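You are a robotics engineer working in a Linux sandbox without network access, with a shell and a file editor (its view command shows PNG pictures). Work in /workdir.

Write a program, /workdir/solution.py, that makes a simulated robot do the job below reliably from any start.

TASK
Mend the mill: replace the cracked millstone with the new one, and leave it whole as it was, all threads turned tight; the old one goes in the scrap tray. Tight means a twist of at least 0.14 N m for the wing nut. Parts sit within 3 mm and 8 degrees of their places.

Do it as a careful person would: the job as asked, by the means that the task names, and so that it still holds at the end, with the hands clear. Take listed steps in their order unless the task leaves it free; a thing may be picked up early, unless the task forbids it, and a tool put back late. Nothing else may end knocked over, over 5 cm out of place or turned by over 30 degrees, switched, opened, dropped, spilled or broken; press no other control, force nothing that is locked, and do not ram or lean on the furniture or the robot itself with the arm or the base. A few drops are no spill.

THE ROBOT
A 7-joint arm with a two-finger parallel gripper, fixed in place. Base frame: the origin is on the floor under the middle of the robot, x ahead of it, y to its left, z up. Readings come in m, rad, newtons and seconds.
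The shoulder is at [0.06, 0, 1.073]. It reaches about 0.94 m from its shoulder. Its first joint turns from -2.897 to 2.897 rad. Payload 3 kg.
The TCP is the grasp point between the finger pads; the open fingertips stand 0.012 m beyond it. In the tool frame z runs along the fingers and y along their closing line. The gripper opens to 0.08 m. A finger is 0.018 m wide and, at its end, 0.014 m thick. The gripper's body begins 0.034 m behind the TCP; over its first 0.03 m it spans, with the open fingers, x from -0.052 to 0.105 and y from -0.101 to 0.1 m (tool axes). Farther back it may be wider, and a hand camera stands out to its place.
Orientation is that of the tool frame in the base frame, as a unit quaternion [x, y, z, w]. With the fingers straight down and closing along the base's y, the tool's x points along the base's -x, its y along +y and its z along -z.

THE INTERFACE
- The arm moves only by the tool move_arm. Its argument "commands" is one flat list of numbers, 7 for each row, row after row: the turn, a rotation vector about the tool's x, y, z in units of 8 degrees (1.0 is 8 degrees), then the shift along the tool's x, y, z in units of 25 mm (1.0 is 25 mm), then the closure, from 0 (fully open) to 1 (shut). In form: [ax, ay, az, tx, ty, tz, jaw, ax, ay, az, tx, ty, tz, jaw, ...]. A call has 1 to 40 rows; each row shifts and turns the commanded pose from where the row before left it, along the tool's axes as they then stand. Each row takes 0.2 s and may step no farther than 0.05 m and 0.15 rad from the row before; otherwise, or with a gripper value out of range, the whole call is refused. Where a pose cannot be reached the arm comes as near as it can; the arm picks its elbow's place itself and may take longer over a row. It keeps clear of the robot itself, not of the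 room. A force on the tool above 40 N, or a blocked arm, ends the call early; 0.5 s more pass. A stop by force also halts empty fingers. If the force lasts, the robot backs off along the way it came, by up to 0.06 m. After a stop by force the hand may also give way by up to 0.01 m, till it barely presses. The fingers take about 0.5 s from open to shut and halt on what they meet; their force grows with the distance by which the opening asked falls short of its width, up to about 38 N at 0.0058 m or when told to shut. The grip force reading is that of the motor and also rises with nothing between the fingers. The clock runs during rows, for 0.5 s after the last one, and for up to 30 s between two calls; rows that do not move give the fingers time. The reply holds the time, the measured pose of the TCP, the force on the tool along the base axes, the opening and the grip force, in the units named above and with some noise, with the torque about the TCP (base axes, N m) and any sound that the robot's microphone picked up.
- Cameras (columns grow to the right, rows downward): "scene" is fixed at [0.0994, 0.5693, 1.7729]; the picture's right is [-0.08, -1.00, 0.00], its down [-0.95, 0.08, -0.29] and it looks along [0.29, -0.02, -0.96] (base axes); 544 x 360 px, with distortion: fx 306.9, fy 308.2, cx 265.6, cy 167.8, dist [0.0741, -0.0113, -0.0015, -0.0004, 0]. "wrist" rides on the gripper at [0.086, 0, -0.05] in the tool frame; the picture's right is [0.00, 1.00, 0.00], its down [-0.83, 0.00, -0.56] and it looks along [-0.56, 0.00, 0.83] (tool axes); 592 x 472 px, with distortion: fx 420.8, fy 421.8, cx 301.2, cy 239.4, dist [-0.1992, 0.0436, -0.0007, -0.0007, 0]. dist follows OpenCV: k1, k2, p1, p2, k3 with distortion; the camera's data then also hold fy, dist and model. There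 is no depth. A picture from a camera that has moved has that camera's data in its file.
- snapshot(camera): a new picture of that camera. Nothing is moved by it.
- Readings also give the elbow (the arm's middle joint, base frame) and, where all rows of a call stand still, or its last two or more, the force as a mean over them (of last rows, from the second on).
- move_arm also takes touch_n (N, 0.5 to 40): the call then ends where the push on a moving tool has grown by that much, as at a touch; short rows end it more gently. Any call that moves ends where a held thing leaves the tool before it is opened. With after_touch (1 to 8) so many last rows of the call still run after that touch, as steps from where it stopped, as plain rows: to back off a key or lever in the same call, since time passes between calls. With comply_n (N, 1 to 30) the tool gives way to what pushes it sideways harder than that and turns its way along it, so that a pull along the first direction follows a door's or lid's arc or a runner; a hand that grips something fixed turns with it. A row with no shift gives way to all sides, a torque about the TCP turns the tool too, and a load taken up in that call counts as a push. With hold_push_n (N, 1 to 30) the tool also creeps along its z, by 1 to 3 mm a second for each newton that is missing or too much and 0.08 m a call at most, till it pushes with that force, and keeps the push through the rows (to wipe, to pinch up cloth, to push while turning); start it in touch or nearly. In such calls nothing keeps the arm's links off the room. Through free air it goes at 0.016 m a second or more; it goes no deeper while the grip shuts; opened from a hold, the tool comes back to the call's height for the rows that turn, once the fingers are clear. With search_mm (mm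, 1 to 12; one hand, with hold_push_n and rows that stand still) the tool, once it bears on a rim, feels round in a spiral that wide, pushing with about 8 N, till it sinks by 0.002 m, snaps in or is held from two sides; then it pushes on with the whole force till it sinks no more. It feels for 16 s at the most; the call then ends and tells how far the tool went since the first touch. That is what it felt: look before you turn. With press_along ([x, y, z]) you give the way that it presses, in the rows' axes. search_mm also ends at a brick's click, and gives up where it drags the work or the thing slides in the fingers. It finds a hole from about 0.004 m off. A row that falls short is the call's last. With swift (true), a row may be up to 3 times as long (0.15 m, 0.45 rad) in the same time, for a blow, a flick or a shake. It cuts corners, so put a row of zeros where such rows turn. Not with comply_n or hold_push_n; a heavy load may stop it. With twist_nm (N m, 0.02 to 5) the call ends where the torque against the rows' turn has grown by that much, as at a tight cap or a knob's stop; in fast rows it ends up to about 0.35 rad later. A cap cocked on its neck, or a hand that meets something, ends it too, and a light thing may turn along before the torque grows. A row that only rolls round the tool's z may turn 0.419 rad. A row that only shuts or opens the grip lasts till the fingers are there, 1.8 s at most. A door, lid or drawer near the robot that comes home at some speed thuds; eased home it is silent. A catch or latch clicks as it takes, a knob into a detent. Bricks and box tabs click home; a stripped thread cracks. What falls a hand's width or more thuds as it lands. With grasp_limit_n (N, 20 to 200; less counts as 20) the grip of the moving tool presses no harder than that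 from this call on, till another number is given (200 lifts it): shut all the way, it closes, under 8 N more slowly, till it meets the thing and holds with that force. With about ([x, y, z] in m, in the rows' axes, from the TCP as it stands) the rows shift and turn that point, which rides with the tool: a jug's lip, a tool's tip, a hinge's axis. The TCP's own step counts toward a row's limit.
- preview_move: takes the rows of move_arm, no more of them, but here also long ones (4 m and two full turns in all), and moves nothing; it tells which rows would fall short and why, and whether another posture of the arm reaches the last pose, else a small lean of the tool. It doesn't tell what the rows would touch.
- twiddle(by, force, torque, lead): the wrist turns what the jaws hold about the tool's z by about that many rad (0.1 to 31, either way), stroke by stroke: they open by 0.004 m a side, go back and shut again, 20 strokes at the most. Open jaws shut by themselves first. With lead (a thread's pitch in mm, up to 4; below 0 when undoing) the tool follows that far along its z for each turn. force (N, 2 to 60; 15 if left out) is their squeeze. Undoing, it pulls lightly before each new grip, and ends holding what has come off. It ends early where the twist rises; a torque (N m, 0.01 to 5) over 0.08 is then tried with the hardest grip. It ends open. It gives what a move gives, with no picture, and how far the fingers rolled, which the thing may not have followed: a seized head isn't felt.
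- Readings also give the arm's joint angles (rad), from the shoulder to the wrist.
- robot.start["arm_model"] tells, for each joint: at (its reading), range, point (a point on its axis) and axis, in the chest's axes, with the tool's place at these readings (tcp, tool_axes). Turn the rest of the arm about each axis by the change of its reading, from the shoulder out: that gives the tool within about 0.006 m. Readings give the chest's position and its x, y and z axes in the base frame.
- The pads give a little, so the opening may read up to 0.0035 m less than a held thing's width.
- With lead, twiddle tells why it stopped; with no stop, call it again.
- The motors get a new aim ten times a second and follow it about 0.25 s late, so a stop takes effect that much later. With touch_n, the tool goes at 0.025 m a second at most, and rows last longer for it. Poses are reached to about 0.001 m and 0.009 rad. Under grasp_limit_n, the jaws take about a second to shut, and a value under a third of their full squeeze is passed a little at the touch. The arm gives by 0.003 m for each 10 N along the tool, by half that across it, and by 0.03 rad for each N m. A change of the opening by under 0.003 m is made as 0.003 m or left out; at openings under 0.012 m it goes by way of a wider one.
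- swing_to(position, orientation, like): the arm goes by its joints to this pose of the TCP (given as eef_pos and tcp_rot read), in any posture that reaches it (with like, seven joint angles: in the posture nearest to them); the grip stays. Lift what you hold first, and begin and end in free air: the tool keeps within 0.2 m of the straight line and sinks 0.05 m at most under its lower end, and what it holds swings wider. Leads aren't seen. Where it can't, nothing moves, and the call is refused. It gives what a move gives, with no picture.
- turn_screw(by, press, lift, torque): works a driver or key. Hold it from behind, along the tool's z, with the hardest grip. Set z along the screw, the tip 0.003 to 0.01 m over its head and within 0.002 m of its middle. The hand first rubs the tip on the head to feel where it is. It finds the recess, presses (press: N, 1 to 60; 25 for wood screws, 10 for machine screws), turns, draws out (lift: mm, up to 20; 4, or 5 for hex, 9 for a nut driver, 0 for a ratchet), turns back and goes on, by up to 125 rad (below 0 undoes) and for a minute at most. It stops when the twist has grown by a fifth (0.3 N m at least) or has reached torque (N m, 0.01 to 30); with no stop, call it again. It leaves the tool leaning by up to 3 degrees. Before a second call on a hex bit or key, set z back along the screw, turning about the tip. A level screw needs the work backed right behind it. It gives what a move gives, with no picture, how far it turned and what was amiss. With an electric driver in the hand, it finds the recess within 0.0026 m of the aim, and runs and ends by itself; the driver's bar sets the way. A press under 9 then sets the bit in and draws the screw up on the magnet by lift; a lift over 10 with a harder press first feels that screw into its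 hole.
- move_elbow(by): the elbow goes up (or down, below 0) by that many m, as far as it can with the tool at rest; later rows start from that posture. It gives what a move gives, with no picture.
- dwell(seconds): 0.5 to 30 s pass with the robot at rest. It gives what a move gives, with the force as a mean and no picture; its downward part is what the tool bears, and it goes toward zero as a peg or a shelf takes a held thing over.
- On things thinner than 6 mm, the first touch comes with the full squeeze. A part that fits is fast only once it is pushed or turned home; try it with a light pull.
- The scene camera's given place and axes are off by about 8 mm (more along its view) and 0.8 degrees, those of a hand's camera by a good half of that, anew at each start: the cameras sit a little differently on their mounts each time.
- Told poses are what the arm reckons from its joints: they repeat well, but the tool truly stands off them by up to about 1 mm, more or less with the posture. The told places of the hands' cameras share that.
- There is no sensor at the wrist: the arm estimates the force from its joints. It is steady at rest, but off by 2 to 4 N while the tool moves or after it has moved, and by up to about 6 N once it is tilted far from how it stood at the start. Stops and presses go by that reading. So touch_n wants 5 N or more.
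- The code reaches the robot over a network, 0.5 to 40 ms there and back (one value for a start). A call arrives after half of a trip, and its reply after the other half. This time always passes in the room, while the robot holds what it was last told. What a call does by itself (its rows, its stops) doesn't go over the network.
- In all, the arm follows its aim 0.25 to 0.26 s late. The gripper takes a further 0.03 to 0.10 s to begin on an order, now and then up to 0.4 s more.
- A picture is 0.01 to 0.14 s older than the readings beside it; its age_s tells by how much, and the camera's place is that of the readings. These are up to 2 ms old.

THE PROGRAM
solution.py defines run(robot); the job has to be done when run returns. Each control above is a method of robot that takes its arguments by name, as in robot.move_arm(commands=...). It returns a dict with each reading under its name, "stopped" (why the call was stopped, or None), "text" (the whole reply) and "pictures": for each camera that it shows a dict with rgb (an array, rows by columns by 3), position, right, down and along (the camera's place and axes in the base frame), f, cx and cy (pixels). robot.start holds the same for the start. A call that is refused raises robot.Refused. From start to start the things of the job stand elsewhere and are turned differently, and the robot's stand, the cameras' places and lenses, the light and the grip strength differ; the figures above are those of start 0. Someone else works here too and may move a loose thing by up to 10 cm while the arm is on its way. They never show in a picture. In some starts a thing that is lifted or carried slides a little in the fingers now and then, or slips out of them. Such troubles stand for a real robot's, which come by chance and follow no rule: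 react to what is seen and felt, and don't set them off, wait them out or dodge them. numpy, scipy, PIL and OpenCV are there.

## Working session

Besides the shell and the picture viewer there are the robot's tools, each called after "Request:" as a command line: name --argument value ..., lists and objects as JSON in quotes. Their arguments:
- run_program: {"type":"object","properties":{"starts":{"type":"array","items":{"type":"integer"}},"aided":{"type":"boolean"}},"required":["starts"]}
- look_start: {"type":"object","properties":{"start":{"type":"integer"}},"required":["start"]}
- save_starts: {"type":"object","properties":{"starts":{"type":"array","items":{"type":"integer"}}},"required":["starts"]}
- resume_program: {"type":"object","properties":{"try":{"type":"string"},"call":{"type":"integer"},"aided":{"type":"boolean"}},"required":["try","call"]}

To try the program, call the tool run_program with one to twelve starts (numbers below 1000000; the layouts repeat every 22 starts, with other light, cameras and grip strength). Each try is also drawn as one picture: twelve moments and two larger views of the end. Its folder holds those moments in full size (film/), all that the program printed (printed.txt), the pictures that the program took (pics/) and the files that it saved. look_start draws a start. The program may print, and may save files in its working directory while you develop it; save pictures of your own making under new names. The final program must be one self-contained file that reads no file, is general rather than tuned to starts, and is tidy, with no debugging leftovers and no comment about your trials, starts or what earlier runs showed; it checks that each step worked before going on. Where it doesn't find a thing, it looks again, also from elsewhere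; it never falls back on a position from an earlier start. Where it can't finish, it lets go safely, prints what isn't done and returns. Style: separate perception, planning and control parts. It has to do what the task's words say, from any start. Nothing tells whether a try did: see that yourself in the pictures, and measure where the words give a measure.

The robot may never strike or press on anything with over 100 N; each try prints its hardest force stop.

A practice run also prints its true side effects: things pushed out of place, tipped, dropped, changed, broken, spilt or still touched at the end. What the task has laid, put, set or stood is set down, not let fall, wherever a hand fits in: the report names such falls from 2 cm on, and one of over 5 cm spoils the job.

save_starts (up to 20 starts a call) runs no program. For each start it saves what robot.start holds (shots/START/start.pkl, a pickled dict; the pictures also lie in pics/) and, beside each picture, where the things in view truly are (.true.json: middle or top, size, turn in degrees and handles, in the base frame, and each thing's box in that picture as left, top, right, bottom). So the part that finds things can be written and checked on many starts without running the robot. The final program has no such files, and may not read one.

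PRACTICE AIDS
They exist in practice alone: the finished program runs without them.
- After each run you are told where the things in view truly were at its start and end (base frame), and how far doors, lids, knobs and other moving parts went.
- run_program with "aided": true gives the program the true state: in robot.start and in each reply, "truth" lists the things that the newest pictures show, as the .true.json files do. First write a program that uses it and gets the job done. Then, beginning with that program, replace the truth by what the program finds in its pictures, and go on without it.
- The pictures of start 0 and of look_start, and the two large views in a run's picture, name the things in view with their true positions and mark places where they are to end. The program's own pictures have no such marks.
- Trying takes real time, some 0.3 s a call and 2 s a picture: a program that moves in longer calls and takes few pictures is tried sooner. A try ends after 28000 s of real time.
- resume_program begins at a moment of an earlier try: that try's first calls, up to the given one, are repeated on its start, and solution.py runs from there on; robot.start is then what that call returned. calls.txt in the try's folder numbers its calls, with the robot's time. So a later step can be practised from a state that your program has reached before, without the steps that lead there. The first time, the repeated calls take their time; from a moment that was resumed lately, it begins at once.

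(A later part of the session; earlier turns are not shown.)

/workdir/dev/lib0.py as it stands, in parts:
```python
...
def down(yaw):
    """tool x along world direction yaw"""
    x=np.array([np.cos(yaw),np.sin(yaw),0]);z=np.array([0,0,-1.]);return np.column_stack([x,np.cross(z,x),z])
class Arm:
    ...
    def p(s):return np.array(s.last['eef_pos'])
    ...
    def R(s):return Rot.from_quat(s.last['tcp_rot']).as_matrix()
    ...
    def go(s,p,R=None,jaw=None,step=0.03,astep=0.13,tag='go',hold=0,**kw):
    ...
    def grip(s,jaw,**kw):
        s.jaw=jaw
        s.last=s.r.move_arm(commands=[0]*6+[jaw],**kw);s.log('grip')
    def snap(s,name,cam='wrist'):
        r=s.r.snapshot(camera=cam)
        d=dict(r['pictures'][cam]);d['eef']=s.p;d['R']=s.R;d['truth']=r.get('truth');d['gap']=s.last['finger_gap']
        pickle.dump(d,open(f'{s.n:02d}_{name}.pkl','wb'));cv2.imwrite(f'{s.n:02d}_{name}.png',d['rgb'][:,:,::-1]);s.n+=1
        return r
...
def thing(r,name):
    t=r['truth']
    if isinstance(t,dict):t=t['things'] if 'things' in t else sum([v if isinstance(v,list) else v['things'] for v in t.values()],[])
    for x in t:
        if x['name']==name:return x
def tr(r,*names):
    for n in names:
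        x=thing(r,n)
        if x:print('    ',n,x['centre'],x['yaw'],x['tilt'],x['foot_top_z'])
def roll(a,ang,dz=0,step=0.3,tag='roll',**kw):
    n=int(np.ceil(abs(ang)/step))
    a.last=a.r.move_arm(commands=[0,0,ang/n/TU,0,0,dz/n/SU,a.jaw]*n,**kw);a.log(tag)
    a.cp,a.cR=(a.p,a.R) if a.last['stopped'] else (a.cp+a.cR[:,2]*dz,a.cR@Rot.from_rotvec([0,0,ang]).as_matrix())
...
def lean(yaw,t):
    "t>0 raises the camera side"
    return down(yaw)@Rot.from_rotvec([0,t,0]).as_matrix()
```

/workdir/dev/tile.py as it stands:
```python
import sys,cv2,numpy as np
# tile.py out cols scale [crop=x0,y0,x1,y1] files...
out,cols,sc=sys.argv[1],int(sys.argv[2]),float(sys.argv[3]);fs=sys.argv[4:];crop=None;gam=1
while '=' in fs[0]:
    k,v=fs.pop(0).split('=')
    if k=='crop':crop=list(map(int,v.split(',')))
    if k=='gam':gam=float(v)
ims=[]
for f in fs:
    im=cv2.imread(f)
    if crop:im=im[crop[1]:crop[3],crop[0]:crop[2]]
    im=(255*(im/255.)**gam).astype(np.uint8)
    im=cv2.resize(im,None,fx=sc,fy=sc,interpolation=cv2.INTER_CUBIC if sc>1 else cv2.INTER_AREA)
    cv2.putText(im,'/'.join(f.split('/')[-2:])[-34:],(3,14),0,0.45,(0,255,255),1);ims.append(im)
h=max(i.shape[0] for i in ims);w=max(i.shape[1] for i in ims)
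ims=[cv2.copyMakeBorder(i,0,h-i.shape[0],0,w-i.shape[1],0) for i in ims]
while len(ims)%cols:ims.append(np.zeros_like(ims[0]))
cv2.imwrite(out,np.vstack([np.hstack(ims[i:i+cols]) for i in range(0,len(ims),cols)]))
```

Request:
run_program --starts '[9]' --aided true

```text
start 9: the program ran to its end; ended at 92 s after 41 calls; force stops 0; side effects: none; picture: runs/012_start9/film.png
truly, at the start (base frame, m): seed mill foot middle [0.577, -0.018, 0.815], turned -51.0 degrees; new millstone middle [0.742, 0.203, 0.75], turned 59.0 degrees; runner stone middle [0.577, -0.018, 0.856], turned -51.0 degrees; mill crank middle [0.604, -0.05, 0.887], turned -51.0 degrees; wing nut middle [0.577, -0.018, 0.888], turned -51.0 degrees; cracked millstone middle [0.577, -0.018, 0.832], turned -51.0 degrees; scrap tray top [0.77, -0.24, 0.744], turned -90.0 degrees
truly, at the end (base frame, m): seed mill foot middle [0.577, -0.018, 0.815], turned -51.0 degrees; new millstone middle [0.742, 0.203, 0.75], turned 59.0 degrees; runner stone middle [0.577, -0.018, 0.856], turned -51.0 degrees; mill crank middle [0.604, -0.05, 0.887], turned -51.0 degrees; wing nut middle [0.577, -0.018, 0.888], turned -51.0 degrees; cracked millstone middle [0.577, -0.018, 0.832], turned -51.0 degrees; scrap tray top [0.77, -0.24, 0.744], turned -90.0 degrees; seed mill leaflet middle [0.961, 0.162, 0.873], turned -79.0 degrees
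 row 16: the force on the tool
go err [ 0.4 -0.3 -0.5] t 57.6 p [0.5604, 0.3297, 0.8295] yaw 110.0 F [-2.1, 0.3, -0.2] M [-0.14, -0.38, 0.11] gap 0.016 0.0 q7 1.566 
hover25 err [-0.3  0.7  0.4] t 58.9 p [0.5597, 0.3307, 0.8304] yaw 110.3 F [-2.6, 1.6, 0.3] M [-0.28, -0.42, -0.04] gap 0.016 0.1 q7 1.073 
go err [ 0.3 -0.2 -0.4] t 61.7 p [0.5603, 0.3298, 0.7746] yaw 110.1 F [-1.4, -1.1, -0.9] M [0.14, -0.31, -0.02] gap 0.016 0.0 q7 0.995 
TOUCH25 err [ 0.5  0.4 19.6] t 64.9 p [0.5605, 0.3304, 0.7546] yaw 110.1 F [-2.0, 0.6, 1.9] M [-0.02, -0.1, 0.04] gap 0.016 0.3 q7 0.97 stopped in row 13: the force on the tool
go err [-0.3 -0.1 -0.7] t 66.0 p [0.5597, 0.3299, 0.8293] yaw 110.1 F [-2.6, 1.4, 0.3] M [-0.25, -0.27, -0.06] gap 0.016 0.1 q7 1.082 
hover45 err [0.1 0.5 0.1] t 67.1 p [0.5601, 0.3305, 0.8301] yaw 109.8 F [-4.0, 0.7, -0.2] M [-0.07, -0.14, -0.11] gap 0.016 0.0 q7 0.789 
go err [-0.3  0.   0.1] t 69.8 p [0.5597, 0.33, 0.7751] yaw 109.8 F [-0.9, -0.3, 0.2] M [0.04, -0.15, -0.05] gap 0.016 0.0 q7 0.71 
TOUCH45 err [ 0.1 -0.6 19.3] t 73.2 p [0.5601, 0.3294, 0.7543] yaw 109.7 F [-1.8, -1.1, 2.7] M [-0.17, -0.2, -0.22] gap 0.016 0.0 q7 0.684 stopped in row 14: the force on the tool
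go err [-0.3 -0.2 -0.5] t 74.3 p [0.5597, 0.3298, 0.8295] yaw 109.6 F [-1.3, 1.0, 0.0] M [-0.13, -0.01, -0.15] gap 0.016 0.1 q7 0.792 
hover55 err [ 0.7 -0.3  0.1] t 75.4 p [0.5607, 0.3297, 0.8301] yaw 110.1 F [-1.4, 1.0, 0.6] M [-0.08, -0.02, 0.0] gap 0.016 0.0 q7 0.684 
go err [0.3 0.1 0.2] t 78.1 p [0.5603, 0.3301, 0.7752] yaw 110.3 F [-0.5, 0.8, 1.1] M [-0.19, 0.1, 0.08] gap 0.016 0.1 q7 0.614 
TOUCH55 err [ 0.4  0.4 20.8] t 81.3 p [0.5604, 0.3304, 0.7558] yaw 110.1 F [-0.7, 1.4, 0.5] M [-0.14, 0.01, -0.07] gap 0.016 0.1 q7 0.595 stopped in row 13: the force on the tool
go err [-0.1 -1.3  0. ] t 82.4 p [0.5599, 0.3287, 0.83] yaw 110.2 F [-0.7, 1.4, 0.0] M [-0.21, 0.19, 0.04] gap 0.016 0.0 q7 0.682 
hover-20 err [ 0.2 -0.4  0.7] t 84.9 p [0.5602, 0.3296, 0.8307] yaw 110.2 F [-0.6, 1.0, 0.2] M [0.05, -0.29, -0.07] gap 0.016 0.1 q7 1.923 
go err [-0.5 -0.2 -1.2] t 87.6 p [0.5595, 0.3298, 0.7738] yaw 110.2 F [-0.5, -0.1, 0.7] M [0.02, -0.16, 0.17] gap 0.016 0.0 q7 1.873 
TOUCH-20 err [ 0.3  1.2 19.8] t 90.9 p [0.5603, 0.3312, 0.7548] yaw 110.4 F [-1.1, -0.5, 0.6] M [0.02, -0.32, 0.17] gap 0.016 0.1 q7 1.84 stopped in row 14: the force on the tool
go err [-0.7 -0.2 -0.3] t 92.0 p [0.5593, 0.3298, 0.8297] yaw 110.4 F [-3.0, 0.5, -0.2] M [0.0, -0.6, 0.2] gap 0.016 0.0 q7 1.843
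```

```bash
cd /workdir; R=$(ls -d runs/* | tail -1); grep TOUCH $R/printed.txt | cut -c1-170; python3 dev/tile.py dev/a.png 2 0.7 runs/011_start9/0[01]*.png
```

```text
TOUCH0 err [ 0.2  0.5 16.9] t 13.4 p [0.5602, 0.3305, 0.7519] yaw 110.0 F [-2.8, -0.3, 3.1] M [0.05, -0.22, -0.02] gap 0.0798 0.1 q7 1.845 stopped in row 17: the force on
TOUCH25 err [ 0.4 -0.1 19.3] t 22.0 p [0.5604, 0.3299, 0.7543] yaw 110.1 F [-3.4, -0.3, 3.8] M [-0.16, -0.39, -0.16] gap 0.0799 0.0 q7 1.253 stopped in row 14: the force 
TOUCH45 err [ 0.8 -1.  19.2] t 30.2 p [0.5608, 0.329, 0.7542] yaw 109.9 F [-1.5, -1.1, 2.4] M [0.05, -0.2, -0.23] gap 0.0798 0.1 q7 0.887 stopped in row 13: the force on 
TOUCH55 err [-0.5  0.3 20.2] t 38.3 p [0.5595, 0.3303, 0.7552] yaw 109.8 F [-1.3, 1.6, 1.7] M [-0.31, -0.14, 0.04] gap 0.0799 0.1 q7 0.764 stopped in row 14: the force on
TOUCH-20 err [-0.5  1.3 19.9] t 47.9 p [0.5595, 0.3313, 0.7549] yaw 110.1 F [-2.6, -0.3, 1.6] M [0.11, -0.51, 0.11] gap 0.0799 0.1 q7 1.866 stopped in row 13: the force o
TOUCH0 err [-0.4  0.3 17.2] t 56.5 p [0.5596, 0.3303, 0.7522] yaw 110.0 F [-2.3, 1.1, 1.4] M [-0.07, -0.35, 0.05] gap 0.016 0.1 q7 1.513 stopped in row 16: the force on t
TOUCH25 err [ 0.5  0.4 19.6] t 64.9 p [0.5605, 0.3304, 0.7546] yaw 110.1 F [-2.0, 0.6, 1.9] M [-0.02, -0.1, 0.04] gap 0.016 0.3 q7 0.97 stopped in row 13: the force on th
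TOUCH45 err [ 0.1 -0.6 19.3] t 73.2 p [0.5601, 0.3294, 0.7543] yaw 109.7 F [-1.8, -1.1, 2.7] M [-0.17, -0.2, -0.22] gap 0.016 0.0 q7 0.684 stopped in row 14: the force on
TOUCH55 err [ 0.4  0.4 20.8] t 81.3 p [0.5604, 0.3304, 0.7558] yaw 110.1 F [-0.7, 1.4, 0.5] M [-0.14, 0.01, -0.07] gap 0.016 0.1 q7 0.595 stopped in row 13: the force on 
TOUCH-20 err [ 0.3  1.2 19.8] t 90.9 p [0.5603, 0.3312, 0.7548] yaw 110.4 F [-1.1, -0.5, 0.6] M [0.02, -0.32, 0.17] gap 0.016 0.1 q7 1.84 stopped in row 14: the force on 
```

View /workdir/dev/a.png

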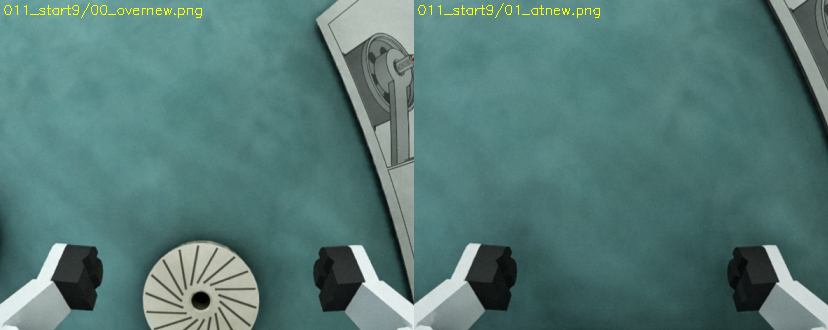

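```bash
cd /workdir; tail -1 runs/011_start9/calls.txt; cat dev/lib0.py > solution.py; cat >> solution.py <<'E'
D=np.radians
def pos(a,name):
    c=np.array(thing(a.snap('look'),name)['centre']);c[2]=0;return c
def hexturn(a,m,y0,name,zseat):
    a.go(m+Z*(zseat-0.004),step=0.003,touch_n=7);r=a.snap('on');tr(r,name)
    z=a.p[2]
    if z>zseat+0.003:
      a.go(m+Z*(z-0.002),hold=2)
      for y in range(y0+4,y0+65,4):
        a.go(m+Z*(z-0.002),lean(D(y),D(45)),tag='turn%d'%y,hold=1);tr(a.snap('t'),name)
        if a.last['wrist_force'][2]<2.5 and a.p[2]<z-0.0012:break
      a.go(m+Z*(zseat-0.004),step=0.002,touch_n=7);r=a.snap('seat');tr(r,name)
    a.grip(0);a.go(m+Z*0.94);r=a.snap('left');tr(r,name,'seed mill foot')
def run(robot):
    a=Arm(robot)
    m=np.array([0.577,-0.018,0.0]);n=np.array([0.714,0.113,0])
    a.go([0.6,0.05,0.97],lean(D(210),D(30)))
    a.go(n+Z*0.95,lean(D(300),D(45)));print(a.last['joint angles'],a.last['elbow'])
    a.go(n+Z*0.81,touch_n=10);n=pos(a,'new millstone')
    a.go(n+Z*0.7555,step=0.01,touch_n=10);a.snap('atnew')
    a.grip(1);r=a.snap('gripnew');tr(r,'new millstone')
    if a.last['finger_gap']<0.05:return
    a.go(n+Z*0.94);r=a.snap('liftnew');tr(r,'new millstone')
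    a.go(m+Z*0.94,lean(D(240),D(45)));r=a.snap('over');tr(r,'new millstone')
    a.go(m+Z*0.915,hold=3);r=a.snap('over');tr(r,'new millstone')
    hexturn(a,m,240,'new millstone',0.8375)
    n=np.array([0.58,0.221,0])
    a.go(n+Z*0.94,lean(D(280),D(45)))
    a.go(n+Z*0.81,touch_n=10);n=pos(a,'runner stone')
    a.go(n+Z*0.756,step=0.01,touch_n=10);a.snap('atrunner')
    a.grip(1);r=a.snap('griprunner');tr(r,'runner stone')
    if a.last['finger_gap']<0.05:return
    a.go(n+Z*0.94);r=a.snap('lift');tr(r,'runner stone')
    a.go(m+Z*0.94,lean(D(278),D(45)));r=a.snap('over');tr(r,'runner stone')
    a.go(m+Z*0.915,hold=3);r=a.snap('over');tr(r,'runner stone')
    hexturn(a,m,278,'runner stone',0.858)
E
```

```text
245 283.4 s snapshot
```

Request:
resume_program --try "011_start9" --call 245 --aided true

```text
start 9: the program ran to its end; ended at 344 s after 49 calls; force stops 1, the hardest at 41 N; side effects: none; picture: runs/013_start9/film.png
truly, at the start (base frame, m): seed mill foot middle [0.577, -0.018, 0.815], turned -51.0 degrees; new millstone middle [0.742, 0.203, 0.75], turned 59.0 degrees; runner stone middle [0.577, -0.018, 0.856], turned -51.0 degrees; mill crank middle [0.604, -0.05, 0.887], turned -51.0 degrees; wing nut middle [0.577, -0.018, 0.888], turned -51.0 degrees; cracked millstone middle [0.577, -0.018, 0.832], turned -51.0 degrees; scrap tray top [0.77, -0.24, 0.744], turned -90.0 degrees
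truly, at the end (base frame, m): seed mill foot middle [0.577, -0.018, 0.815], turned -51.0 degrees; runner stone middle [0.577, -0.017, 0.856], turned -43.0 degrees; mill crank middle [0.494, -0.199, 0.764], turned 0.0 degrees; cracked millstone middle [0.492, -0.326, 0.768], turned 0.0 degrees; scrap tray top [0.77, -0.24, 0.744], turned -90.0 degrees; scrap tray middle [0.77, -0.24, 0.752], turned -90.0 degrees; seed mill leaflet middle [0.961, 0.162, 0.873], turned -79.0 degrees
-0.48  stops so far: 1, the hardest at 41 N
     runner stone [0.581, 0.221, 0.754] -49.0 0 [0.74, 0.768]
go err [-0.1 -0.3 -0.9] t 329.2 p [0.5799, 0.2207, 0.9391] yaw -80.0 F [-1.1, 0.4, -1.9] M [-0.15, -0.33, 0.11] gap 0.0571 29.1 q7 -0.691  stops so far: 1, the hardest at 41 N
     runner stone [0.58, 0.221, 0.937] -49.0 0 [0.923, 0.951]
go err [0.2 0.7 0.7] t 331.4 p [0.5772, -0.0173, 0.9407] yaw -82.0 F [-1.3, 1.8, -1.2] M [-0.22, -0.47, 0.19] gap 0.0571 28.5 q7 -0.838  stops so far: 1, the hardest at 41 N
     runner stone [0.577, -0.017, 0.938] -51.0 0 [0.924, 0.953]
go err [0.2 0.3 0.5] t 332.8 p [0.5772, -0.0177, 0.9155] yaw -81.9 F [0.3, -0.2, -0.4] M [0.12, -0.23, -0.06] gap 0.0571 29.1 q7 -0.787  stops so far: 1, the hardest at 41 N
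     runner stone [0.577, -0.017, 0.913] -51.0 0 [0.899, 0.927]
go err [ 0.  -0.3  9.6] t 337.3 p [0.577, -0.0183, 0.8636] yaw -81.9 F [0.1, 0.8, 1.2] M [-0.01, -0.2, 0.14] gap 0.0571 28.8 q7 -0.684 stopped in row 20: the force on the tool stops so far: 1, the hardest at 41 N
     runner stone [0.577, -0.017, 0.861] -51.0 0 [0.847, 0.875]
go err [ 0.  -0.3  2. ] t 338.4 p [0.577, -0.0183, 0.8636] yaw -81.9 F [-0.9, 0.2, 6.0] M [-0.01, -0.16, 0.15] gap 0.0571 29.4 q7 -0.684  stops so far: 1, the hardest at 41 N
turn282 err [ 0.2 -0.3  1.9] t 339.4 p [0.5772, -0.0183, 0.8635] yaw -78.4 F [-1.1, -1.7, 7.0] M [-0.06, -0.07, 0.24] gap 0.0571 29.0 q7 -0.689  stops so far: 1, the hardest at 41 N
     runner stone [0.577, -0.017, 0.861] -47.0 1 [0.846, 0.876]
turn286 err [-0.1 -0.1 -2.3] t 340.3 p [0.5769, -0.0181, 0.8593] yaw -74.4 F [-0.7, -1.8, -0.3] M [0.02, -0.2, -0.04] gap 0.0571 28.6 q7 -0.688  stops so far: 1, the hardest at 41 N
     runner stone [0.577, -0.017, 0.857] -43.0 1 [0.842, 0.872]
go err [ 0.2 -0.2  4.6] t 341.6 p [0.5772, -0.0182, 0.8586] yaw -74.2 F [-2.0, -0.9, 1.4] M [0.07, -0.33, 0.25] gap 0.057 28.9 q7 -0.688 stopped in row 4: the force on the tool  stops so far: 1, the hardest at 41 N
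     runner stone [0.577, -0.017, 0.856] -43.0 1 [0.842, 0.871]
grip t 342.6 p [0.5772, -0.0182, 0.8586] yaw -74.3 F [-2.1, -0.4, 1.1] M [0.08, -0.39, 0.26] gap 0.0799 0.1 q7 -0.688  stops so far: 1, the hardest at 41 N
go err [-0.5  0.2 -0.3] t 343.7 p [0.5765, -0.0178, 0.9397] yaw -74.3 F [0.3, -0.2, 0.2] M [0.03, -0.37, 0.07] gap 0.0799 0.1 q7 -0.874  stops so far: 1, the hardest at 41 N
     runner stone [0.577, -0.017, 0.856] -43.0 0 [0.842, 0.87]
     seed mill foot [0.577, -0.018, 0.815] -51.0 0 [0.74, 0.89]
```

```bash
cd /workdir; R=$(ls -d runs/* | tail -1); echo $R; cat $R/printed.txt | sed 's/stops so far.*//; s/ q7 [-0-9.]*//' | cut -c1-150
```

```text
runs/013_start9
go err [0.8 0.9 0.3] t 286.3 p [0.6008, 0.0509, 0.9703] yaw -150.0 F [-1.0, 0.5, -0.1] M [-0.13, -0.13, 0.06] gap 0.0797 0.1  
go err [-0.1  0.7 -0.1] t 289.5 p [0.7139, 0.1137, 0.9499] yaw -59.6 F [-0.3, -1.0, 0.2] M [-0.03, -0.27, 0.17] gap 0.0797 0.1  
[0.103, 0.478, 0.258, 1.829, -1.119, 1.037, -1.066] [0.2728, 0.0431, 1.317]
go err [0.  0.4 0.5] t 295.6 p [0.714, 0.1134, 0.8105] yaw -59.8 F [-0.7, 0.6, 0.1] M [-0.29, -0.41, 0.07] gap 0.0797 0.1  
go err [ 0.1  0.5 -0.2] t 298.3 p [0.7141, 0.1135, 0.7553] yaw -59.8 F [-1.8, -0.5, -0.2] M [-0.14, -0.49, 0.3] gap 0.0797 0.1  
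grip t 299.8 p [0.7139, 0.114, 0.756] yaw -60.0 F [0.3, 3.3, 2.7] M [-0.2, -0.46, 0.01] gap 0.0561 27.9  
     new millstone [0.714, 0.113, 0.75] 44.0 1 [0.74, 0.761]
go err [-0.2 -0.3  0. ] t 301.7 p [0.7138, 0.1127, 0.94] yaw -59.9 F [0.2, -0.6, -0.7] M [0.12, -0.34, -0.09] gap 0.0561 28.0  
     new millstone [0.714, 0.112, 0.934] 44.0 1 [0.923, 0.945]
go err [ 0.6 -0.7 -0.1] t 304.1 p [0.5776, -0.0187, 0.9399] yaw -119.5 F [-0.9, 0.2, 1.4] M [0.15, -0.34, 0.05] gap 0.0557 26.9  
     new millstone [0.576, -0.02, 0.932] -14.0 1 [0.921, 0.942]
go err [ 0.3 -0.4  0.1] t 305.4 p [0.5773, -0.0184, 0.9151] yaw -119.7 F [-1.5, 0.0, 0.7] M [-0.02, -0.47, 0.31] gap 0.0556 26.4  
     new millstone [0.576, -0.02, 0.907] -14.0 1 [0.897, 0.917]
go err [ 0.9  0.7 44.4] t 308.9 p [0.5779, -0.0173, 0.8779] yaw -119.7 F [-2.5, 1.6, -0.9] M [-0.14, -0.24, 0.35] gap 0.0556 27.1 stopped in row 15: t
     new millstone [0.577, -0.019, 0.87] -14.0 1 [0.859, 0.88]
go err [0.4 0.9 1. ] t 310.1 p [0.5774, -0.0171, 0.8769] yaw -119.6 F [-1.6, 2.2, 0.8] M [-0.04, -0.21, 0.3] gap 0.0556 26.5  
turn244 err [ 0.2  0.8 -0.2] t 311.0 p [0.5772, -0.0172, 0.8757] yaw -115.9 F [-1.6, 3.7, 0.0] M [0.09, -0.52, 0.16] gap 0.0556 26.1  
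     new millstone [0.576, -0.019, 0.868] -10.0 1 [0.857, 0.878]
go err [ 0.2  1.  32.9] t 313.0 p [0.5772, -0.017, 0.8664] yaw -115.9 F [0.8, 3.0, -1.3] M [-0.08, -0.15, 0.14] gap 0.0556 26.5 stopped in row 7: the 
     new millstone [0.576, -0.019, 0.858] -10.0 1 [0.847, 0.869]
grip t 314.0 p [0.5764, -0.0193, 0.8665] yaw -115.9 F [-1.2, -0.3, 1.8] M [-0.03, -0.22, 0.04] gap 0.0797 0.1  
go err [-1.6 -2.2  0. ] t 315.1 p [0.5754, -0.0202, 0.94] yaw -115.9 F [-0.7, -0.7, 0.3] M [0.15, -0.17, 0.17] gap 0.0797 0.0  
     new millstone [0.577, -0.019, 0.837] -9.0 2 [0.826, 0.848]
     seed mill foot [0.577, -0.018, 0.815] -51.0 0 [0.74, 0.89]
go err [-0.4 -0.7 -0.7] t 317.5 p [0.5796, 0.2203, 0.9393] yaw -80.1 F [-0.2, 0.9, -0.6] M [-0.03, -0.36, 0.21] gap 0.0797 0.0  
go err [ 0.2 -1.1 -1.5] t 323.2 p [0.5802, 0.2199, 0.8085] yaw -80.0 F [-0.8, 0.3, 1.0] M [-0.11, -0.18, 0.37] gap 0.0797 0.1  
go err [ 0.8 -0.7  0.3] t 325.8 p [0.5808, 0.2203, 0.7563] yaw -80.0 F [-2.8, -1.4, 2.0] M [0.04, -0.55, 0.15] gap 0.0797 0.1  
grip t 327.3 p [0.5809, 0.2203, 0.7564] yaw -79.9 F [0.0, -0.9, 1.2] M [0.04, -0.26, 0.1] gap 0.0571 28.8  
     runner stone [0.581, 0.221, 0.754] -49.0 0 [0.74, 0.768]
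go err [-0.1 -0.3 -0.9] t 329.2 p [0.5799, 0.2207, 0.9391] yaw -80.0 F [-1.1, 0.4, -1.9] M [-0.15, -0.33, 0.11] gap 0.0571 29.1  
     runner stone [0.58, 0.221, 0.937] -49.0 0 [0.923, 0.951]
go err [0.2 0.7 0.7] t 331.4 p [0.5772, -0.0173, 0.9407] yaw -82.0 F [-1.3, 1.8, -1.2] M [-0.22, -0.47, 0.19] gap 0.0571 28.5  
     runner stone [0.577, -0.017, 0.938] -51.0 0 [0.924, 0.953]
go err [0.2 0.3 0.5] t 332.8 p [0.5772, -0.0177, 0.9155] yaw -81.9 F [0.3, -0.2, -0.4] M [0.12, -0.23, -0.06] gap 0.0571 29.1  
     runner stone [0.577, -0.017, 0.913] -51.0 0 [0.899, 0.927]
go err [ 0.  -0.3  9.6] t 337.3 p [0.577, -0.0183, 0.8636] yaw -81.9 F [0.1, 0.8, 1.2] M [-0.01, -0.2, 0.14] gap 0.0571 28.8 stopped in row 20: the fo
     runner stone [0.577, -0.017, 0.861] -51.0 0 [0.847, 0.875]
go err [ 0.  -0.3  2. ] t 338.4 p [0.577, -0.0183, 0.8636] yaw -81.9 F [-0.9, 0.2, 6.0] M [-0.01, -0.16, 0.15] gap 0.0571 29.4  
turn282 err [ 0.2 -0.3  1.9] t 339.4 p [0.5772, -0.0183, 0.8635] yaw -78.4 F [-1.1, -1.7, 7.0] M [-0.06, -0.07, 0.24] gap 0.0571 29.0  
     runner stone [0.577, -0.017, 0.861] -47.0 1 [0.846, 0.876]
turn286 err [-0.1 -0.1 -2.3] t 340.3 p [0.5769, -0.0181, 0.8593] yaw -74.4 F [-0.7, -1.8, -0.3] M [0.02, -0.2, -0.04] gap 0.0571 28.6  
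     runner stone [0.577, -0.017, 0.857] -43.0 1 [0.842, 0.872]
go err [ 0.2 -0.2  4.6] t 341.6 p [0.5772, -0.0182, 0.8586] yaw -74.2 F [-2.0, -0.9, 1.4] M [0.07, -0.33, 0.25] gap 0.057 28.9 stopped in row 4: the f
     runner stone [0.577, -0.017, 0.856] -43.0 1 [0.842, 0.871]
grip t 342.6 p [0.5772, -0.0182, 0.8586] yaw -74.3 F [-2.1, -0.4, 1.1] M [0.08, -0.39, 0.26] gap 0.0799 0.1  
go err [-0.5  0.2 -0.3] t 343.7 p [0.5765, -0.0178, 0.9397] yaw -74.3 F [0.3, -0.2, 0.2] M [0.03, -0.37, 0.07] gap 0.0799 0.1  
     runner stone [0.577, -0.017, 0.856] -43.0 0 [0.842, 0.87]
     seed mill foot [0.577, -0.018, 0.815] -51.0 0 [0.74, 0.89]
```

```bash
cd /workdir; tail -1 runs/013_start9/calls.txt; cat dev/lib0.py > solution.py; cat >> solution.py <<'E'
D=np.radians
def U(y):return np.array([np.cos(y),np.sin(y),0])
def run(robot):
    a=Arm(robot)
    m=np.array([0.577,-0.018,0.0])
    a.go([0.5,-0.199,0.97],down(D(180)),jaw=0.5)
    a.go([0.5,-0.199,0.82]);t=thing(a.snap('crank'),'mill crank');print(t)
    g=np.array(t['centre'])*[1,1,0]+0.006*U(D(t['yaw']))
    a.go(g+Z*0.7535,step=0.01,touch_n=10);a.grip(1);tr(a.snap('crank'),'mill crank')
    if a.last['finger_gap']<0.01:return
    a.go(g+Z*0.93)
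    g=m+0.047*U(D(-43))
    a.go(g+Z*0.93,down(D(137)));a.go(g+Z*0.91,hold=2);tr(a.snap('crank'),'mill crank')
    a.go(g+Z*0.872,step=0.003,touch_n=7);tr(a.snap('crankon'),'mill crank','runner stone')
    a.grip(0.5);a.go(g+Z*0.95);tr(a.snap('crankon'),'mill crank','runner stone')
    n=np.array([0.501,0.16,0])
    a.go(n+Z*0.95,down(D(217)),jaw=0.35);a.go(n+Z*0.81);t=thing(a.snap('nut'),'wing nut');print(t)
    n=np.array(t['centre'])*[1,1,0]
    a.go(n+Z*0.756,step=0.01,touch_n=10);a.grip(1);tr(a.snap('nut'),'wing nut')
    if a.last['finger_gap']<0.01:return
    a.go(n+Z*0.93);a.go(m+Z*0.93,down(D(310)));a.go(m+Z*0.912,hold=2);tr(a.snap('nut'),'wing nut')
    a.go(m+Z*0.895,step=0.002,touch_n=7);tr(a.snap('nuton'),'wing nut')
    a.go(a.cp-Z*0.0015,hold=2)
    for i in range(11):
        roll(a,np.pi,0.000625,0.4,tag='screw');tr(a.snap('n'),'wing nut','mill crank')
        if i==0:
            a.go(a.cp+Z*0.004,hold=2,tag='pull');a.go(a.cp-Z*0.001,hold=2)
        a.grip(0.35);roll(a,-np.pi,0,0.4);a.grip(1)
E
```

```text
294 343.7 s snapshot
```

Request:
resume_program --try "013_start9" --call 294 --aided true

```text
start 9: the program ran to its end; ended at 457 s after 85 calls; force stops 0; side effects: quern nut is still touched; picture: runs/014_start9/film.png
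truly, at the start (base frame, m): seed mill foot middle [0.577, -0.018, 0.815], turned -51.0 degrees; new millstone middle [0.742, 0.203, 0.75], turned 59.0 degrees; runner stone middle [0.577, -0.018, 0.856], turned -51.0 degrees; mill crank middle [0.604, -0.05, 0.887], turned -51.0 degrees; wing nut middle [0.577, -0.018, 0.888], turned -51.0 degrees; cracked millstone middle [0.577, -0.018, 0.832], turned -51.0 degrees; scrap tray top [0.77, -0.24, 0.744], turned -90.0 degrees
truly, at the end (base frame, m): seed mill foot middle [0.577, -0.018, 0.815], turned -51.0 degrees; new millstone middle [0.577, -0.018, 0.832], turned 0.0 degrees; runner stone middle [0.577, -0.018, 0.856], turned -41.0 degrees; mill crank middle [0.708, -0.13, 0.753], turned 178.0 degrees; wing nut middle [0.577, -0.018, 0.889], turned -29.0 degrees; cracked millstone middle [0.492, -0.326, 0.768], turned 0.0 degrees; scrap tray top [0.77, -0.24, 0.744], turned -90.0 degrees; scrap tray middle [0.77, -0.24, 0.752], turned -90.0 degrees; seed mill leaflet middle [0.961, 0.162, 0.873], turned -79.0 degrees
w -49.5 F [-1.1, 0.3, -0.1] M [-0.01, -0.16, 0.12] gap 0.0521 0.1 q7 -2.265  stops so far: 1, the hardest at 41 N
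grip t 436.8 p [0.5774, -0.0183, 0.8957] yaw -49.8 F [-1.8, 0.4, 0.8] M [0.2, -0.09, 0.06] gap 0.0161 28.6 q7 -2.264  stops so far: 1, the hardest at 41 N
screw t 438.9 p [0.5764, -0.0172, 0.8953] yaw 129.4 F [-5.4, 2.0, 0.7] M [-0.07, -0.33, -0.03] gap 0.0161 28.8 q7 0.822  stops so far: 1, the hardest at 41 N
     wing nut [0.577, -0.018, 0.89] -29.0 0 [0.878, 0.902]
     mill crank [0.708, -0.13, 0.753] 178.0 91 [0.737, 0.77]
grip t 440.3 p [0.5764, -0.0172, 0.8953] yaw 129.4 F [-2.0, -1.2, 0.4] M [0.0, -0.38, -0.05] gap 0.0521 0.0 q7 0.827  stops so far: 1, the hardest at 41 N
roll t 442.4 p [0.5776, -0.0177, 0.8951] yaw -49.7 F [-1.9, -0.5, -0.8] M [0.07, -0.22, -0.1] gap 0.0521 0.1 q7 -2.253  stops so far: 1, the hardest at 41 N
grip t 443.4 p [0.5772, -0.0181, 0.895] yaw -49.8 F [-1.5, 0.0, 0.0] M [0.02, -0.28, -0.03] gap 0.0161 28.6 q7 -2.253  stops so far: 1, the hardest at 41 N
screw t 445.5 p [0.5767, -0.0176, 0.8945] yaw 129.9 F [-4.4, 3.7, 1.9] M [0.01, -0.34, 0.05] gap 0.0161 29.1 q7 0.812  stops so far: 1, the hardest at 41 N
     wing nut [0.577, -0.018, 0.89] 152.0 0 [0.878, 0.902]
     mill crank [0.708, -0.13, 0.753] 178.0 91 [0.737, 0.77]
grip t 446.9 p [0.5767, -0.0177, 0.8945] yaw 129.7 F [-3.4, 0.7, -0.7] M [0.0, -0.44, 0.05] gap 0.0521 0.0 q7 0.815  stops so far: 1, the hardest at 41 N
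roll t 449.0 p [0.577, -0.0183, 0.8933] yaw -49.4 F [-2.2, 0.0, 0.3] M [0.29, -0.43, 0.01] gap 0.0521 0.1 q7 -2.264  stops so far: 1, the hardest at 41 N
grip t 450.1 p [0.5774, -0.0183, 0.8936] yaw -49.9 F [0.7, 0.2, 1.0] M [-0.09, -0.25, 0.04] gap 0.0161 29.1 q7 -2.257  stops so far: 1, the hardest at 41 N
screw t 452.2 p [0.5766, -0.0173, 0.8933] yaw 129.6 F [-6.6, 1.9, 1.2] M [0.02, -0.31, 0.04] gap 0.0161 29.2 q7 0.812  stops so far: 1, the hardest at 41 N
     wing nut [0.577, -0.018, 0.889] -28.0 0 [0.877, 0.901]
     mill crank [0.708, -0.13, 0.753] 178.0 91 [0.737, 0.77]
grip t 453.6 p [0.5766, -0.0174, 0.8933] yaw 129.4 F [-3.9, -0.2, 0.7] M [0.05, -0.44, 0.05] gap 0.0521 0.0 q7 0.815  stops so far: 1, the hardest at 41 N
roll t 455.7 p [0.5774, -0.0185, 0.8934] yaw -49.8 F [-2.4, -0.1, 0.0] M [-0.06, -0.62, 0.1] gap 0.0521 0.0 q7 -2.253  stops so far: 1, the hardest at 41 N
grip t 456.8 p [0.5774, -0.0184, 0.8933] yaw -49.9 F [-3.1, 0.4, 0.1] M [-0.11, -0.59, 0.12] gap 0.0161 29.3 q7 -2.251  stops so far: 1, the hardest at 41 N
```

```bash
cd /workdir; R=$(ls -d runs/* | tail -1); echo $R; cat $R/printed.txt | sed 's/stops so far.*//; s/ q7 [-0-9.]*//' | cut -c1-150 | awk 'NR<34 || /screw|wing/'
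```

```text
runs/014_start9
go err [ 0.8 -0.3  0.1] t 348.4 p [0.5008, -0.1993, 0.9701] yaw 180.0 F [0.0, 0.6, -0.6] M [0.05, -0.11, 0.21] gap 0.0398 0.1  
go err [ 0.   0.1 -0.3] t 350.1 p [0.5, -0.1989, 0.8197] yaw -179.8 F [-1.8, -0.3, 1.5] M [0.14, -0.22, -0.14] gap 0.0398 0.1  
{'name': 'mill crank', 'centre': [0.494, -0.199, 0.764], 'size': [0.111, 0.029, 0.048], 'yaw': 0.0, 'tilt': 0, 'foot_top_z': [0.74, 0.788]}
go err [-0.1  0.8 -0.3] t 353.4 p [0.4999, -0.1982, 0.7532] yaw -179.8 F [-0.9, 0.9, -0.3] M [-0.07, -0.31, 0.05] gap 0.0398 0.1  
grip t 354.3 p [0.4999, -0.1981, 0.753] yaw -179.8 F [-0.8, 0.8, -0.4] M [-0.04, -0.34, 0.06] gap 0.0132 28.9  
     mill crank [0.495, -0.199, 0.764] 0.0 0 [0.74, 0.788]
go err [-0.3  0.1 -0.5] t 356.0 p [0.4997, -0.1989, 0.9295] yaw -179.9 F [-3.0, 0.9, -0.6] M [-0.12, -0.39, 0.09] gap 0.0132 29.1  
go err [0.2 0.6 0.1] t 358.1 p [0.6116, -0.0495, 0.9301] yaw 137.5 F [-3.1, -0.7, -3.2] M [0.12, -0.42, -0.05] gap 0.0132 28.7  
go err [ 0.2 -0.  -0.3] t 359.2 p [0.6116, -0.0501, 0.9097] yaw 136.9 F [-2.0, -0.4, -1.1] M [0.05, -0.26, 0.01] gap 0.0132 29.0  
     mill crank [0.612, -0.051, 0.921] -43.0 3 [0.894, 0.948]
go err [ 0.5  0.2 26.7] t 361.1 p [0.6119, -0.0499, 0.8987] yaw 136.9 F [-2.7, 0.3, 0.9] M [0.0, -0.39, 0.16] gap 0.0132 29.4 stopped in row 7: the fo
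     mill crank [0.613, -0.051, 0.91] -43.0 5 [0.882, 0.939]
     runner stone [0.577, -0.017, 0.861] -43.0 0 [0.847, 0.875]
grip t 362.1 p [0.612, -0.05, 0.8988] yaw 136.9 F [-2.4, -0.3, 1.7] M [0.06, -0.36, 0.11] gap 0.0402 0.0  heard: thud 
go err [-0.5 -0.8  0.3] t 363.0 p [0.6109, -0.0509, 0.9503] yaw 136.9 F [-3.5, 0.1, -0.5] M [0.06, -0.47, -0.01] gap 0.0402 0.1  
     mill crank [0.708, -0.13, 0.753] 178.0 91 [0.737, 0.77]
     runner stone [0.576, -0.018, 0.861] -44.0 1 [0.847, 0.875]
go err [ 0.  -0.5 -0.3] t 365.8 p [0.501, 0.1595, 0.9497] yaw -142.9 F [-1.8, -1.5, 1.8] M [0.31, -0.43, 0.09] gap 0.0522 0.1  
go err [ 0.7 -0.2  0. ] t 367.3 p [0.5017, 0.1598, 0.81] yaw -143.0 F [-2.1, 1.1, 2.4] M [0.02, -0.25, -0.01] gap 0.0522 0.0  
{'name': 'wing nut', 'centre': [0.501, 0.16, 0.752], 'size': [0.041, 0.018, 0.024], 'yaw': 37.0, 'tilt': 0, 'foot_top_z': [0.74, 0.764]}
go err [-0.5  0.   0. ] t 370.0 p [0.5005, 0.16, 0.756] yaw -143.0 F [-1.2, 1.6, -0.2] M [-0.04, -0.24, 0.16] gap 0.0522 0.0  
grip t 371.1 p [0.5005, 0.16, 0.7561] yaw -143.0 F [-1.2, 1.8, -0.2] M [-0.06, -0.25, 0.16] gap 0.0171 28.9  
     wing nut [0.501, 0.16, 0.752] 37.0 0 [0.74, 0.764]
go err [-0.8 -0.1  0.6] t 372.9 p [0.5002, 0.1599, 0.9306] yaw -143.0 F [-2.0, 1.1, -0.8] M [-0.21, -0.14, 0.02] gap 0.0171 29.1  
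go err [ 0.6 -0.1 -0.5] t 376.0 p [0.5776, -0.0181, 0.9295] yaw -50.4 F [-2.4, 1.0, 0.0] M [-0.16, -0.26, 0.04] gap 0.0169 29.4  
go err [0.2 0.1 0. ] t 377.1 p [0.5772, -0.0179, 0.912] yaw -49.9 F [-2.0, 0.6, 0.5] M [-0.04, -0.25, -0.04] gap 0.0169 28.7  
     wing nut [0.577, -0.018, 0.908] 135.0 0 [0.896, 0.92]
go err [ 0.  -0.1  5.6] t 379.5 p [0.577, -0.0181, 0.9006] yaw -49.9 F [-1.0, -1.5, 1.0] M [0.14, -0.18, 0.04] gap 0.0169 29.1 stopped in row 9: the f
     wing nut [0.577, -0.018, 0.896] 135.0 0 [0.884, 0.908]
go err [0.  0.  1.4] t 380.6 p [0.577, -0.0181, 0.9005] yaw -49.9 F [-1.8, -1.5, 3.1] M [0.14, -0.15, 0.03] gap 0.0169 28.9  
screw t 382.8 p [0.5775, -0.0185, 0.9] yaw 130.1 F [-4.7, -0.1, 5.5] M [0.12, -0.32, 0.17] gap 0.0161 28.9  
     wing nut [0.577, -0.018, 0.895] -28.0 0 [0.883, 0.907]
     mill crank [0.708, -0.13, 0.753] 178.0 91 [0.737, 0.77]
screw t 392.1 p [0.5766, -0.0176, 0.9008] yaw 129.7 F [-4.3, 1.1, 2.8] M [0.08, -0.05, -0.07] gap 0.0158 28.9  
     wing nut [0.577, -0.018, 0.895] 152.0 0 [0.883, 0.907]
screw t 398.7 p [0.5767, -0.0176, 0.8998] yaw 129.8 F [-5.2, 2.6, 0.5] M [0.2, -0.09, 0.07] gap 0.0161 28.8  
     wing nut [0.577, -0.018, 0.894] -28.0 0 [0.882, 0.906]
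screw t 405.3 p [0.5764, -0.017, 0.8996] yaw 129.6 F [-7.1, 1.8, 5.2] M [0.06, -0.18, 0.11] gap 0.0158 29.7  
     wing nut [0.577, -0.018, 0.894] 151.0 0 [0.882, 0.906]
screw t 412.1 p [0.5765, -0.0172, 0.8977] yaw 129.8 F [-7.5, 3.1, 0.8] M [-0.01, -0.38, 0.02] gap 0.0161 28.9  
     wing nut [0.577, -0.018, 0.893] -28.0 0 [0.881, 0.905]
screw t 418.6 p [0.5767, -0.0176, 0.897] yaw 129.6 F [-5.7, 0.9, 0.1] M [0.22, -0.22, 0.0] gap 0.0161 29.2  
     wing nut [0.577, -0.018, 0.892] 151.0 0 [0.88, 0.904]
screw t 425.4 p [0.5763, -0.0174, 0.8961] yaw 129.6 F [-6.2, 1.0, 0.6] M [-0.18, -0.29, 0.15] gap 0.0161 28.9  
     wing nut [0.577, -0.018, 0.892] -28.0 0 [0.88, 0.904]
screw t 431.9 p [0.5764, -0.0172, 0.896] yaw 129.8 F [-5.5, -1.8, 2.9] M [0.36, -0.44, 0.15] gap 0.0161 29.6  
     wing nut [0.577, -0.018, 0.891] 152.0 0 [0.879, 0.903]
screw t 438.9 p [0.5764, -0.0172, 0.8953] yaw 129.4 F [-5.4, 2.0, 0.7] M [-0.07, -0.33, -0.03] gap 0.0161 28.8  
     wing nut [0.577, -0.018, 0.89] -29.0 0 [0.878, 0.902]
screw t 445.5 p [0.5767, -0.0176, 0.8945] yaw 129.9 F [-4.4, 3.7, 1.9] M [0.01, -0.34, 0.05] gap 0.0161 29.1  
     wing nut [0.577, -0.018, 0.89] 152.0 0 [0.878, 0.902]
screw t 452.2 p [0.5766, -0.0173, 0.8933] yaw 129.6 F [-6.6, 1.9, 1.2] M [0.02, -0.31, 0.04] gap 0.0161 29.2  
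     wing nut [0.577, -0.018, 0.889] -28.0 0 [0.877, 0.901]
```

```bash
cd /workdir; cat dev/lib0.py > solution.py; cat >> solution.py <<'E'
D=np.radians
def run(robot):
    a=Arm(robot)
    n=thing(robot.start,'wing nut');m=np.array(n['centre']);y0=n['yaw']+180
    a.go([m[0],m[1],1.0],down(D(y0)),jaw=0.35)
    a.go([m[0],m[1],0.93]);a.go([m[0],m[1],0.892],step=0.01,hold=2)
    a.grip(1)
    def say(y):
        r=a.snap('n');t=thing(r,'wing nut');l=a.last
        print('>>',y,'hand %.1f'%np.degrees(np.arctan2(a.R[1,0],a.R[0,0])),'nut',t['yaw'],t['foot_top_z'],'crank',thing(r,'mill crank')['yaw'],thing(r,'mill crank')['tilt'],'runner',thing(r,'runner stone')['yaw'],'foot',thing(r,'seed mill foot')['yaw'],'Mz',l['moment'][2],'gap',l['finger_gap'],l['finger_force'],l['stopped'],l.get('heard'))
    y=0
    for d in [4]*12+[20]*3:
        y+=d;roll(a,-D(d),step=0.07);say(y)
    for d in [-20]*4+[-6]*14:
        y+=d;roll(a,-D(d),step=0.07);say(y)
E
```

```text
(no output)
```

Request:
run_program --starts '[9]' --aided true

```text
start 9: the program ran to its end; ended at 40 s after 70 calls; force stops 0; side effects: quern nut is still touched; picture: runs/015_start9/film.png
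truly, at the start (base frame, m): seed mill foot middle [0.577, -0.018, 0.815], turned -51.0 degrees; new millstone middle [0.742, 0.203, 0.75], turned 59.0 degrees; runner stone middle [0.577, -0.018, 0.856], turned -51.0 degrees; mill crank middle [0.604, -0.05, 0.887], turned -51.0 degrees; wing nut middle [0.577, -0.018, 0.888], turned -51.0 degrees; cracked millstone middle [0.577, -0.018, 0.832], turned -51.0 degrees; scrap tray top [0.77, -0.24, 0.744], turned -90.0 degrees
truly, at the end (base frame, m): seed mill foot middle [0.577, -0.018, 0.815], turned -51.0 degrees; new millstone middle [0.742, 0.203, 0.75], turned 59.0 degrees; runner stone middle [0.577, -0.018, 0.856], turned -51.0 degrees; mill crank middle [0.603, -0.051, 0.887], turned -53.0 degrees; wing nut middle [0.577, -0.018, 0.888], turned -51.0 degrees; cracked millstone middle [0.577, -0.018, 0.832], turned -51.0 degrees; scrap tray top [0.77, -0.24, 0.744], turned -90.0 degrees; scrap tray middle [0.77, -0.24, 0.752], turned -90.0 degrees; seed mill leaflet middle [0.961, 0.162, 0.873], turned -79.0 degrees
923] yaw 133.4 F [-1.1, -1.0, 0.5] M [-0.07, -0.29, 0.28] gap 0.0171 29.0 q7 0.696 
>> 4 hand 133.4 nut -51.0 [0.876, 0.901] crank -52.0 1 runner -51.0 foot -51.0 Mz 0.28 gap 0.0171 29.0 None None
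roll t 31.5 p [0.5768, -0.0174, 0.8923] yaw 127.1 F [-1.7, -1.1, -0.8] M [0.0, -0.27, 0.13] gap 0.0171 29.0 q7 0.805 
>> -2 hand 127.1 nut -51.0 [0.876, 0.901] crank -52.0 1 runner -51.0 foot -51.0 Mz 0.13 gap 0.0171 29.0 None None
roll t 32.5 p [0.577, -0.0176, 0.8923] yaw 120.9 F [-1.1, 0.4, 1.2] M [0.02, -0.2, -0.05] gap 0.0169 28.9 q7 0.909 
>> -8 hand 120.9 nut -51.0 [0.876, 0.901] crank -52.0 1 runner -51.0 foot -51.0 Mz -0.05 gap 0.0169 28.9 None None
roll t 33.4 p [0.5769, -0.0174, 0.8924] yaw 115.2 F [-2.5, 0.7, 0.5] M [-0.02, -0.23, -0.1] gap 0.0167 28.8 q7 1.007 
>> -14 hand 115.2 nut -51.0 [0.876, 0.901] crank -52.0 1 runner -51.0 foot -51.0 Mz -0.1 gap 0.0167 28.8 None None
roll t 34.4 p [0.577, -0.0175, 0.8924] yaw 109.0 F [-1.4, -0.8, 2.1] M [0.13, -0.19, 0.11] gap 0.0161 29.7 q7 1.11 
>> -20 hand 109.0 nut -51.0 [0.876, 0.901] crank -52.0 1 runner -51.0 foot -51.0 Mz 0.11 gap 0.0161 29.7 None None
roll t 35.4 p [0.577, -0.0174, 0.8924] yaw 103.6 F [-1.9, 0.9, 1.2] M [-0.07, -0.2, 0.44] gap 0.0162 28.6 q7 1.204 
>> -26 hand 103.6 nut -51.0 [0.876, 0.901] crank -52.0 1 runner -51.0 foot -51.0 Mz 0.44 gap 0.0162 28.6 None None
roll t 36.3 p [0.5769, -0.0172, 0.8924] yaw 97.5 F [-0.9, 0.2, -0.4] M [0.11, -0.24, 0.29] gap 0.0167 29.3 q7 1.306 
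>> -32 hand 97.5 nut -51.0 [0.876, 0.901] crank -52.0 1 runner -51.0 foot -51.0 Mz 0.29 gap 0.0167 29.3 None None
roll t 37.3 p [0.5769, -0.0177, 0.8924] yaw 92.3 F [-3.3, -0.4, 3.5] M [-0.06, -0.35, 0.82] gap 0.0174 29.3 q7 1.395 
>> -38 hand 92.3 nut -51.0 [0.876, 0.9] crank -52.0 1 runner -51.0 foot -51.0 Mz 0.82 gap 0.0174 29.3 None None
roll t 38.2 p [0.5767, -0.0176, 0.8924] yaw 87.2 F [-0.7, -1.1, 3.7] M [0.03, -0.15, 1.44] gap 0.0197 28.7 q7 1.478 
>> -44 hand 87.2 nut -51.0 [0.876, 0.9] crank -52.0 1 runner -51.0 foot -51.0 Mz 1.44 gap 0.0197 28.7 None None
roll t 39.2 p [0.5764, -0.017, 0.8924] yaw 82.5 F [-2.2, 2.5, 0.8] M [-0.06, -0.22, 1.89] gap 0.023 28.9 q7 1.559 
>> -50 hand 82.5 nut -51.0 [0.876, 0.9] crank -52.0 1 runner -51.0 foot -51.0 Mz 1.89 gap 0.023 28.9 None None
roll t 40.3 p [0.5766, -0.0173, 0.8924] yaw 77.1 F [-1.8, 0.1, 2.8] M [-0.06, -0.31, 2.43] gap 0.0267 29.2 q7 1.648 
>> -56 hand 77.1 nut -51.0 [0.876, 0.9] crank -53.0 1 runner -51.0 foot -51.0 Mz 2.43 gap 0.0267 29.2 None None
```

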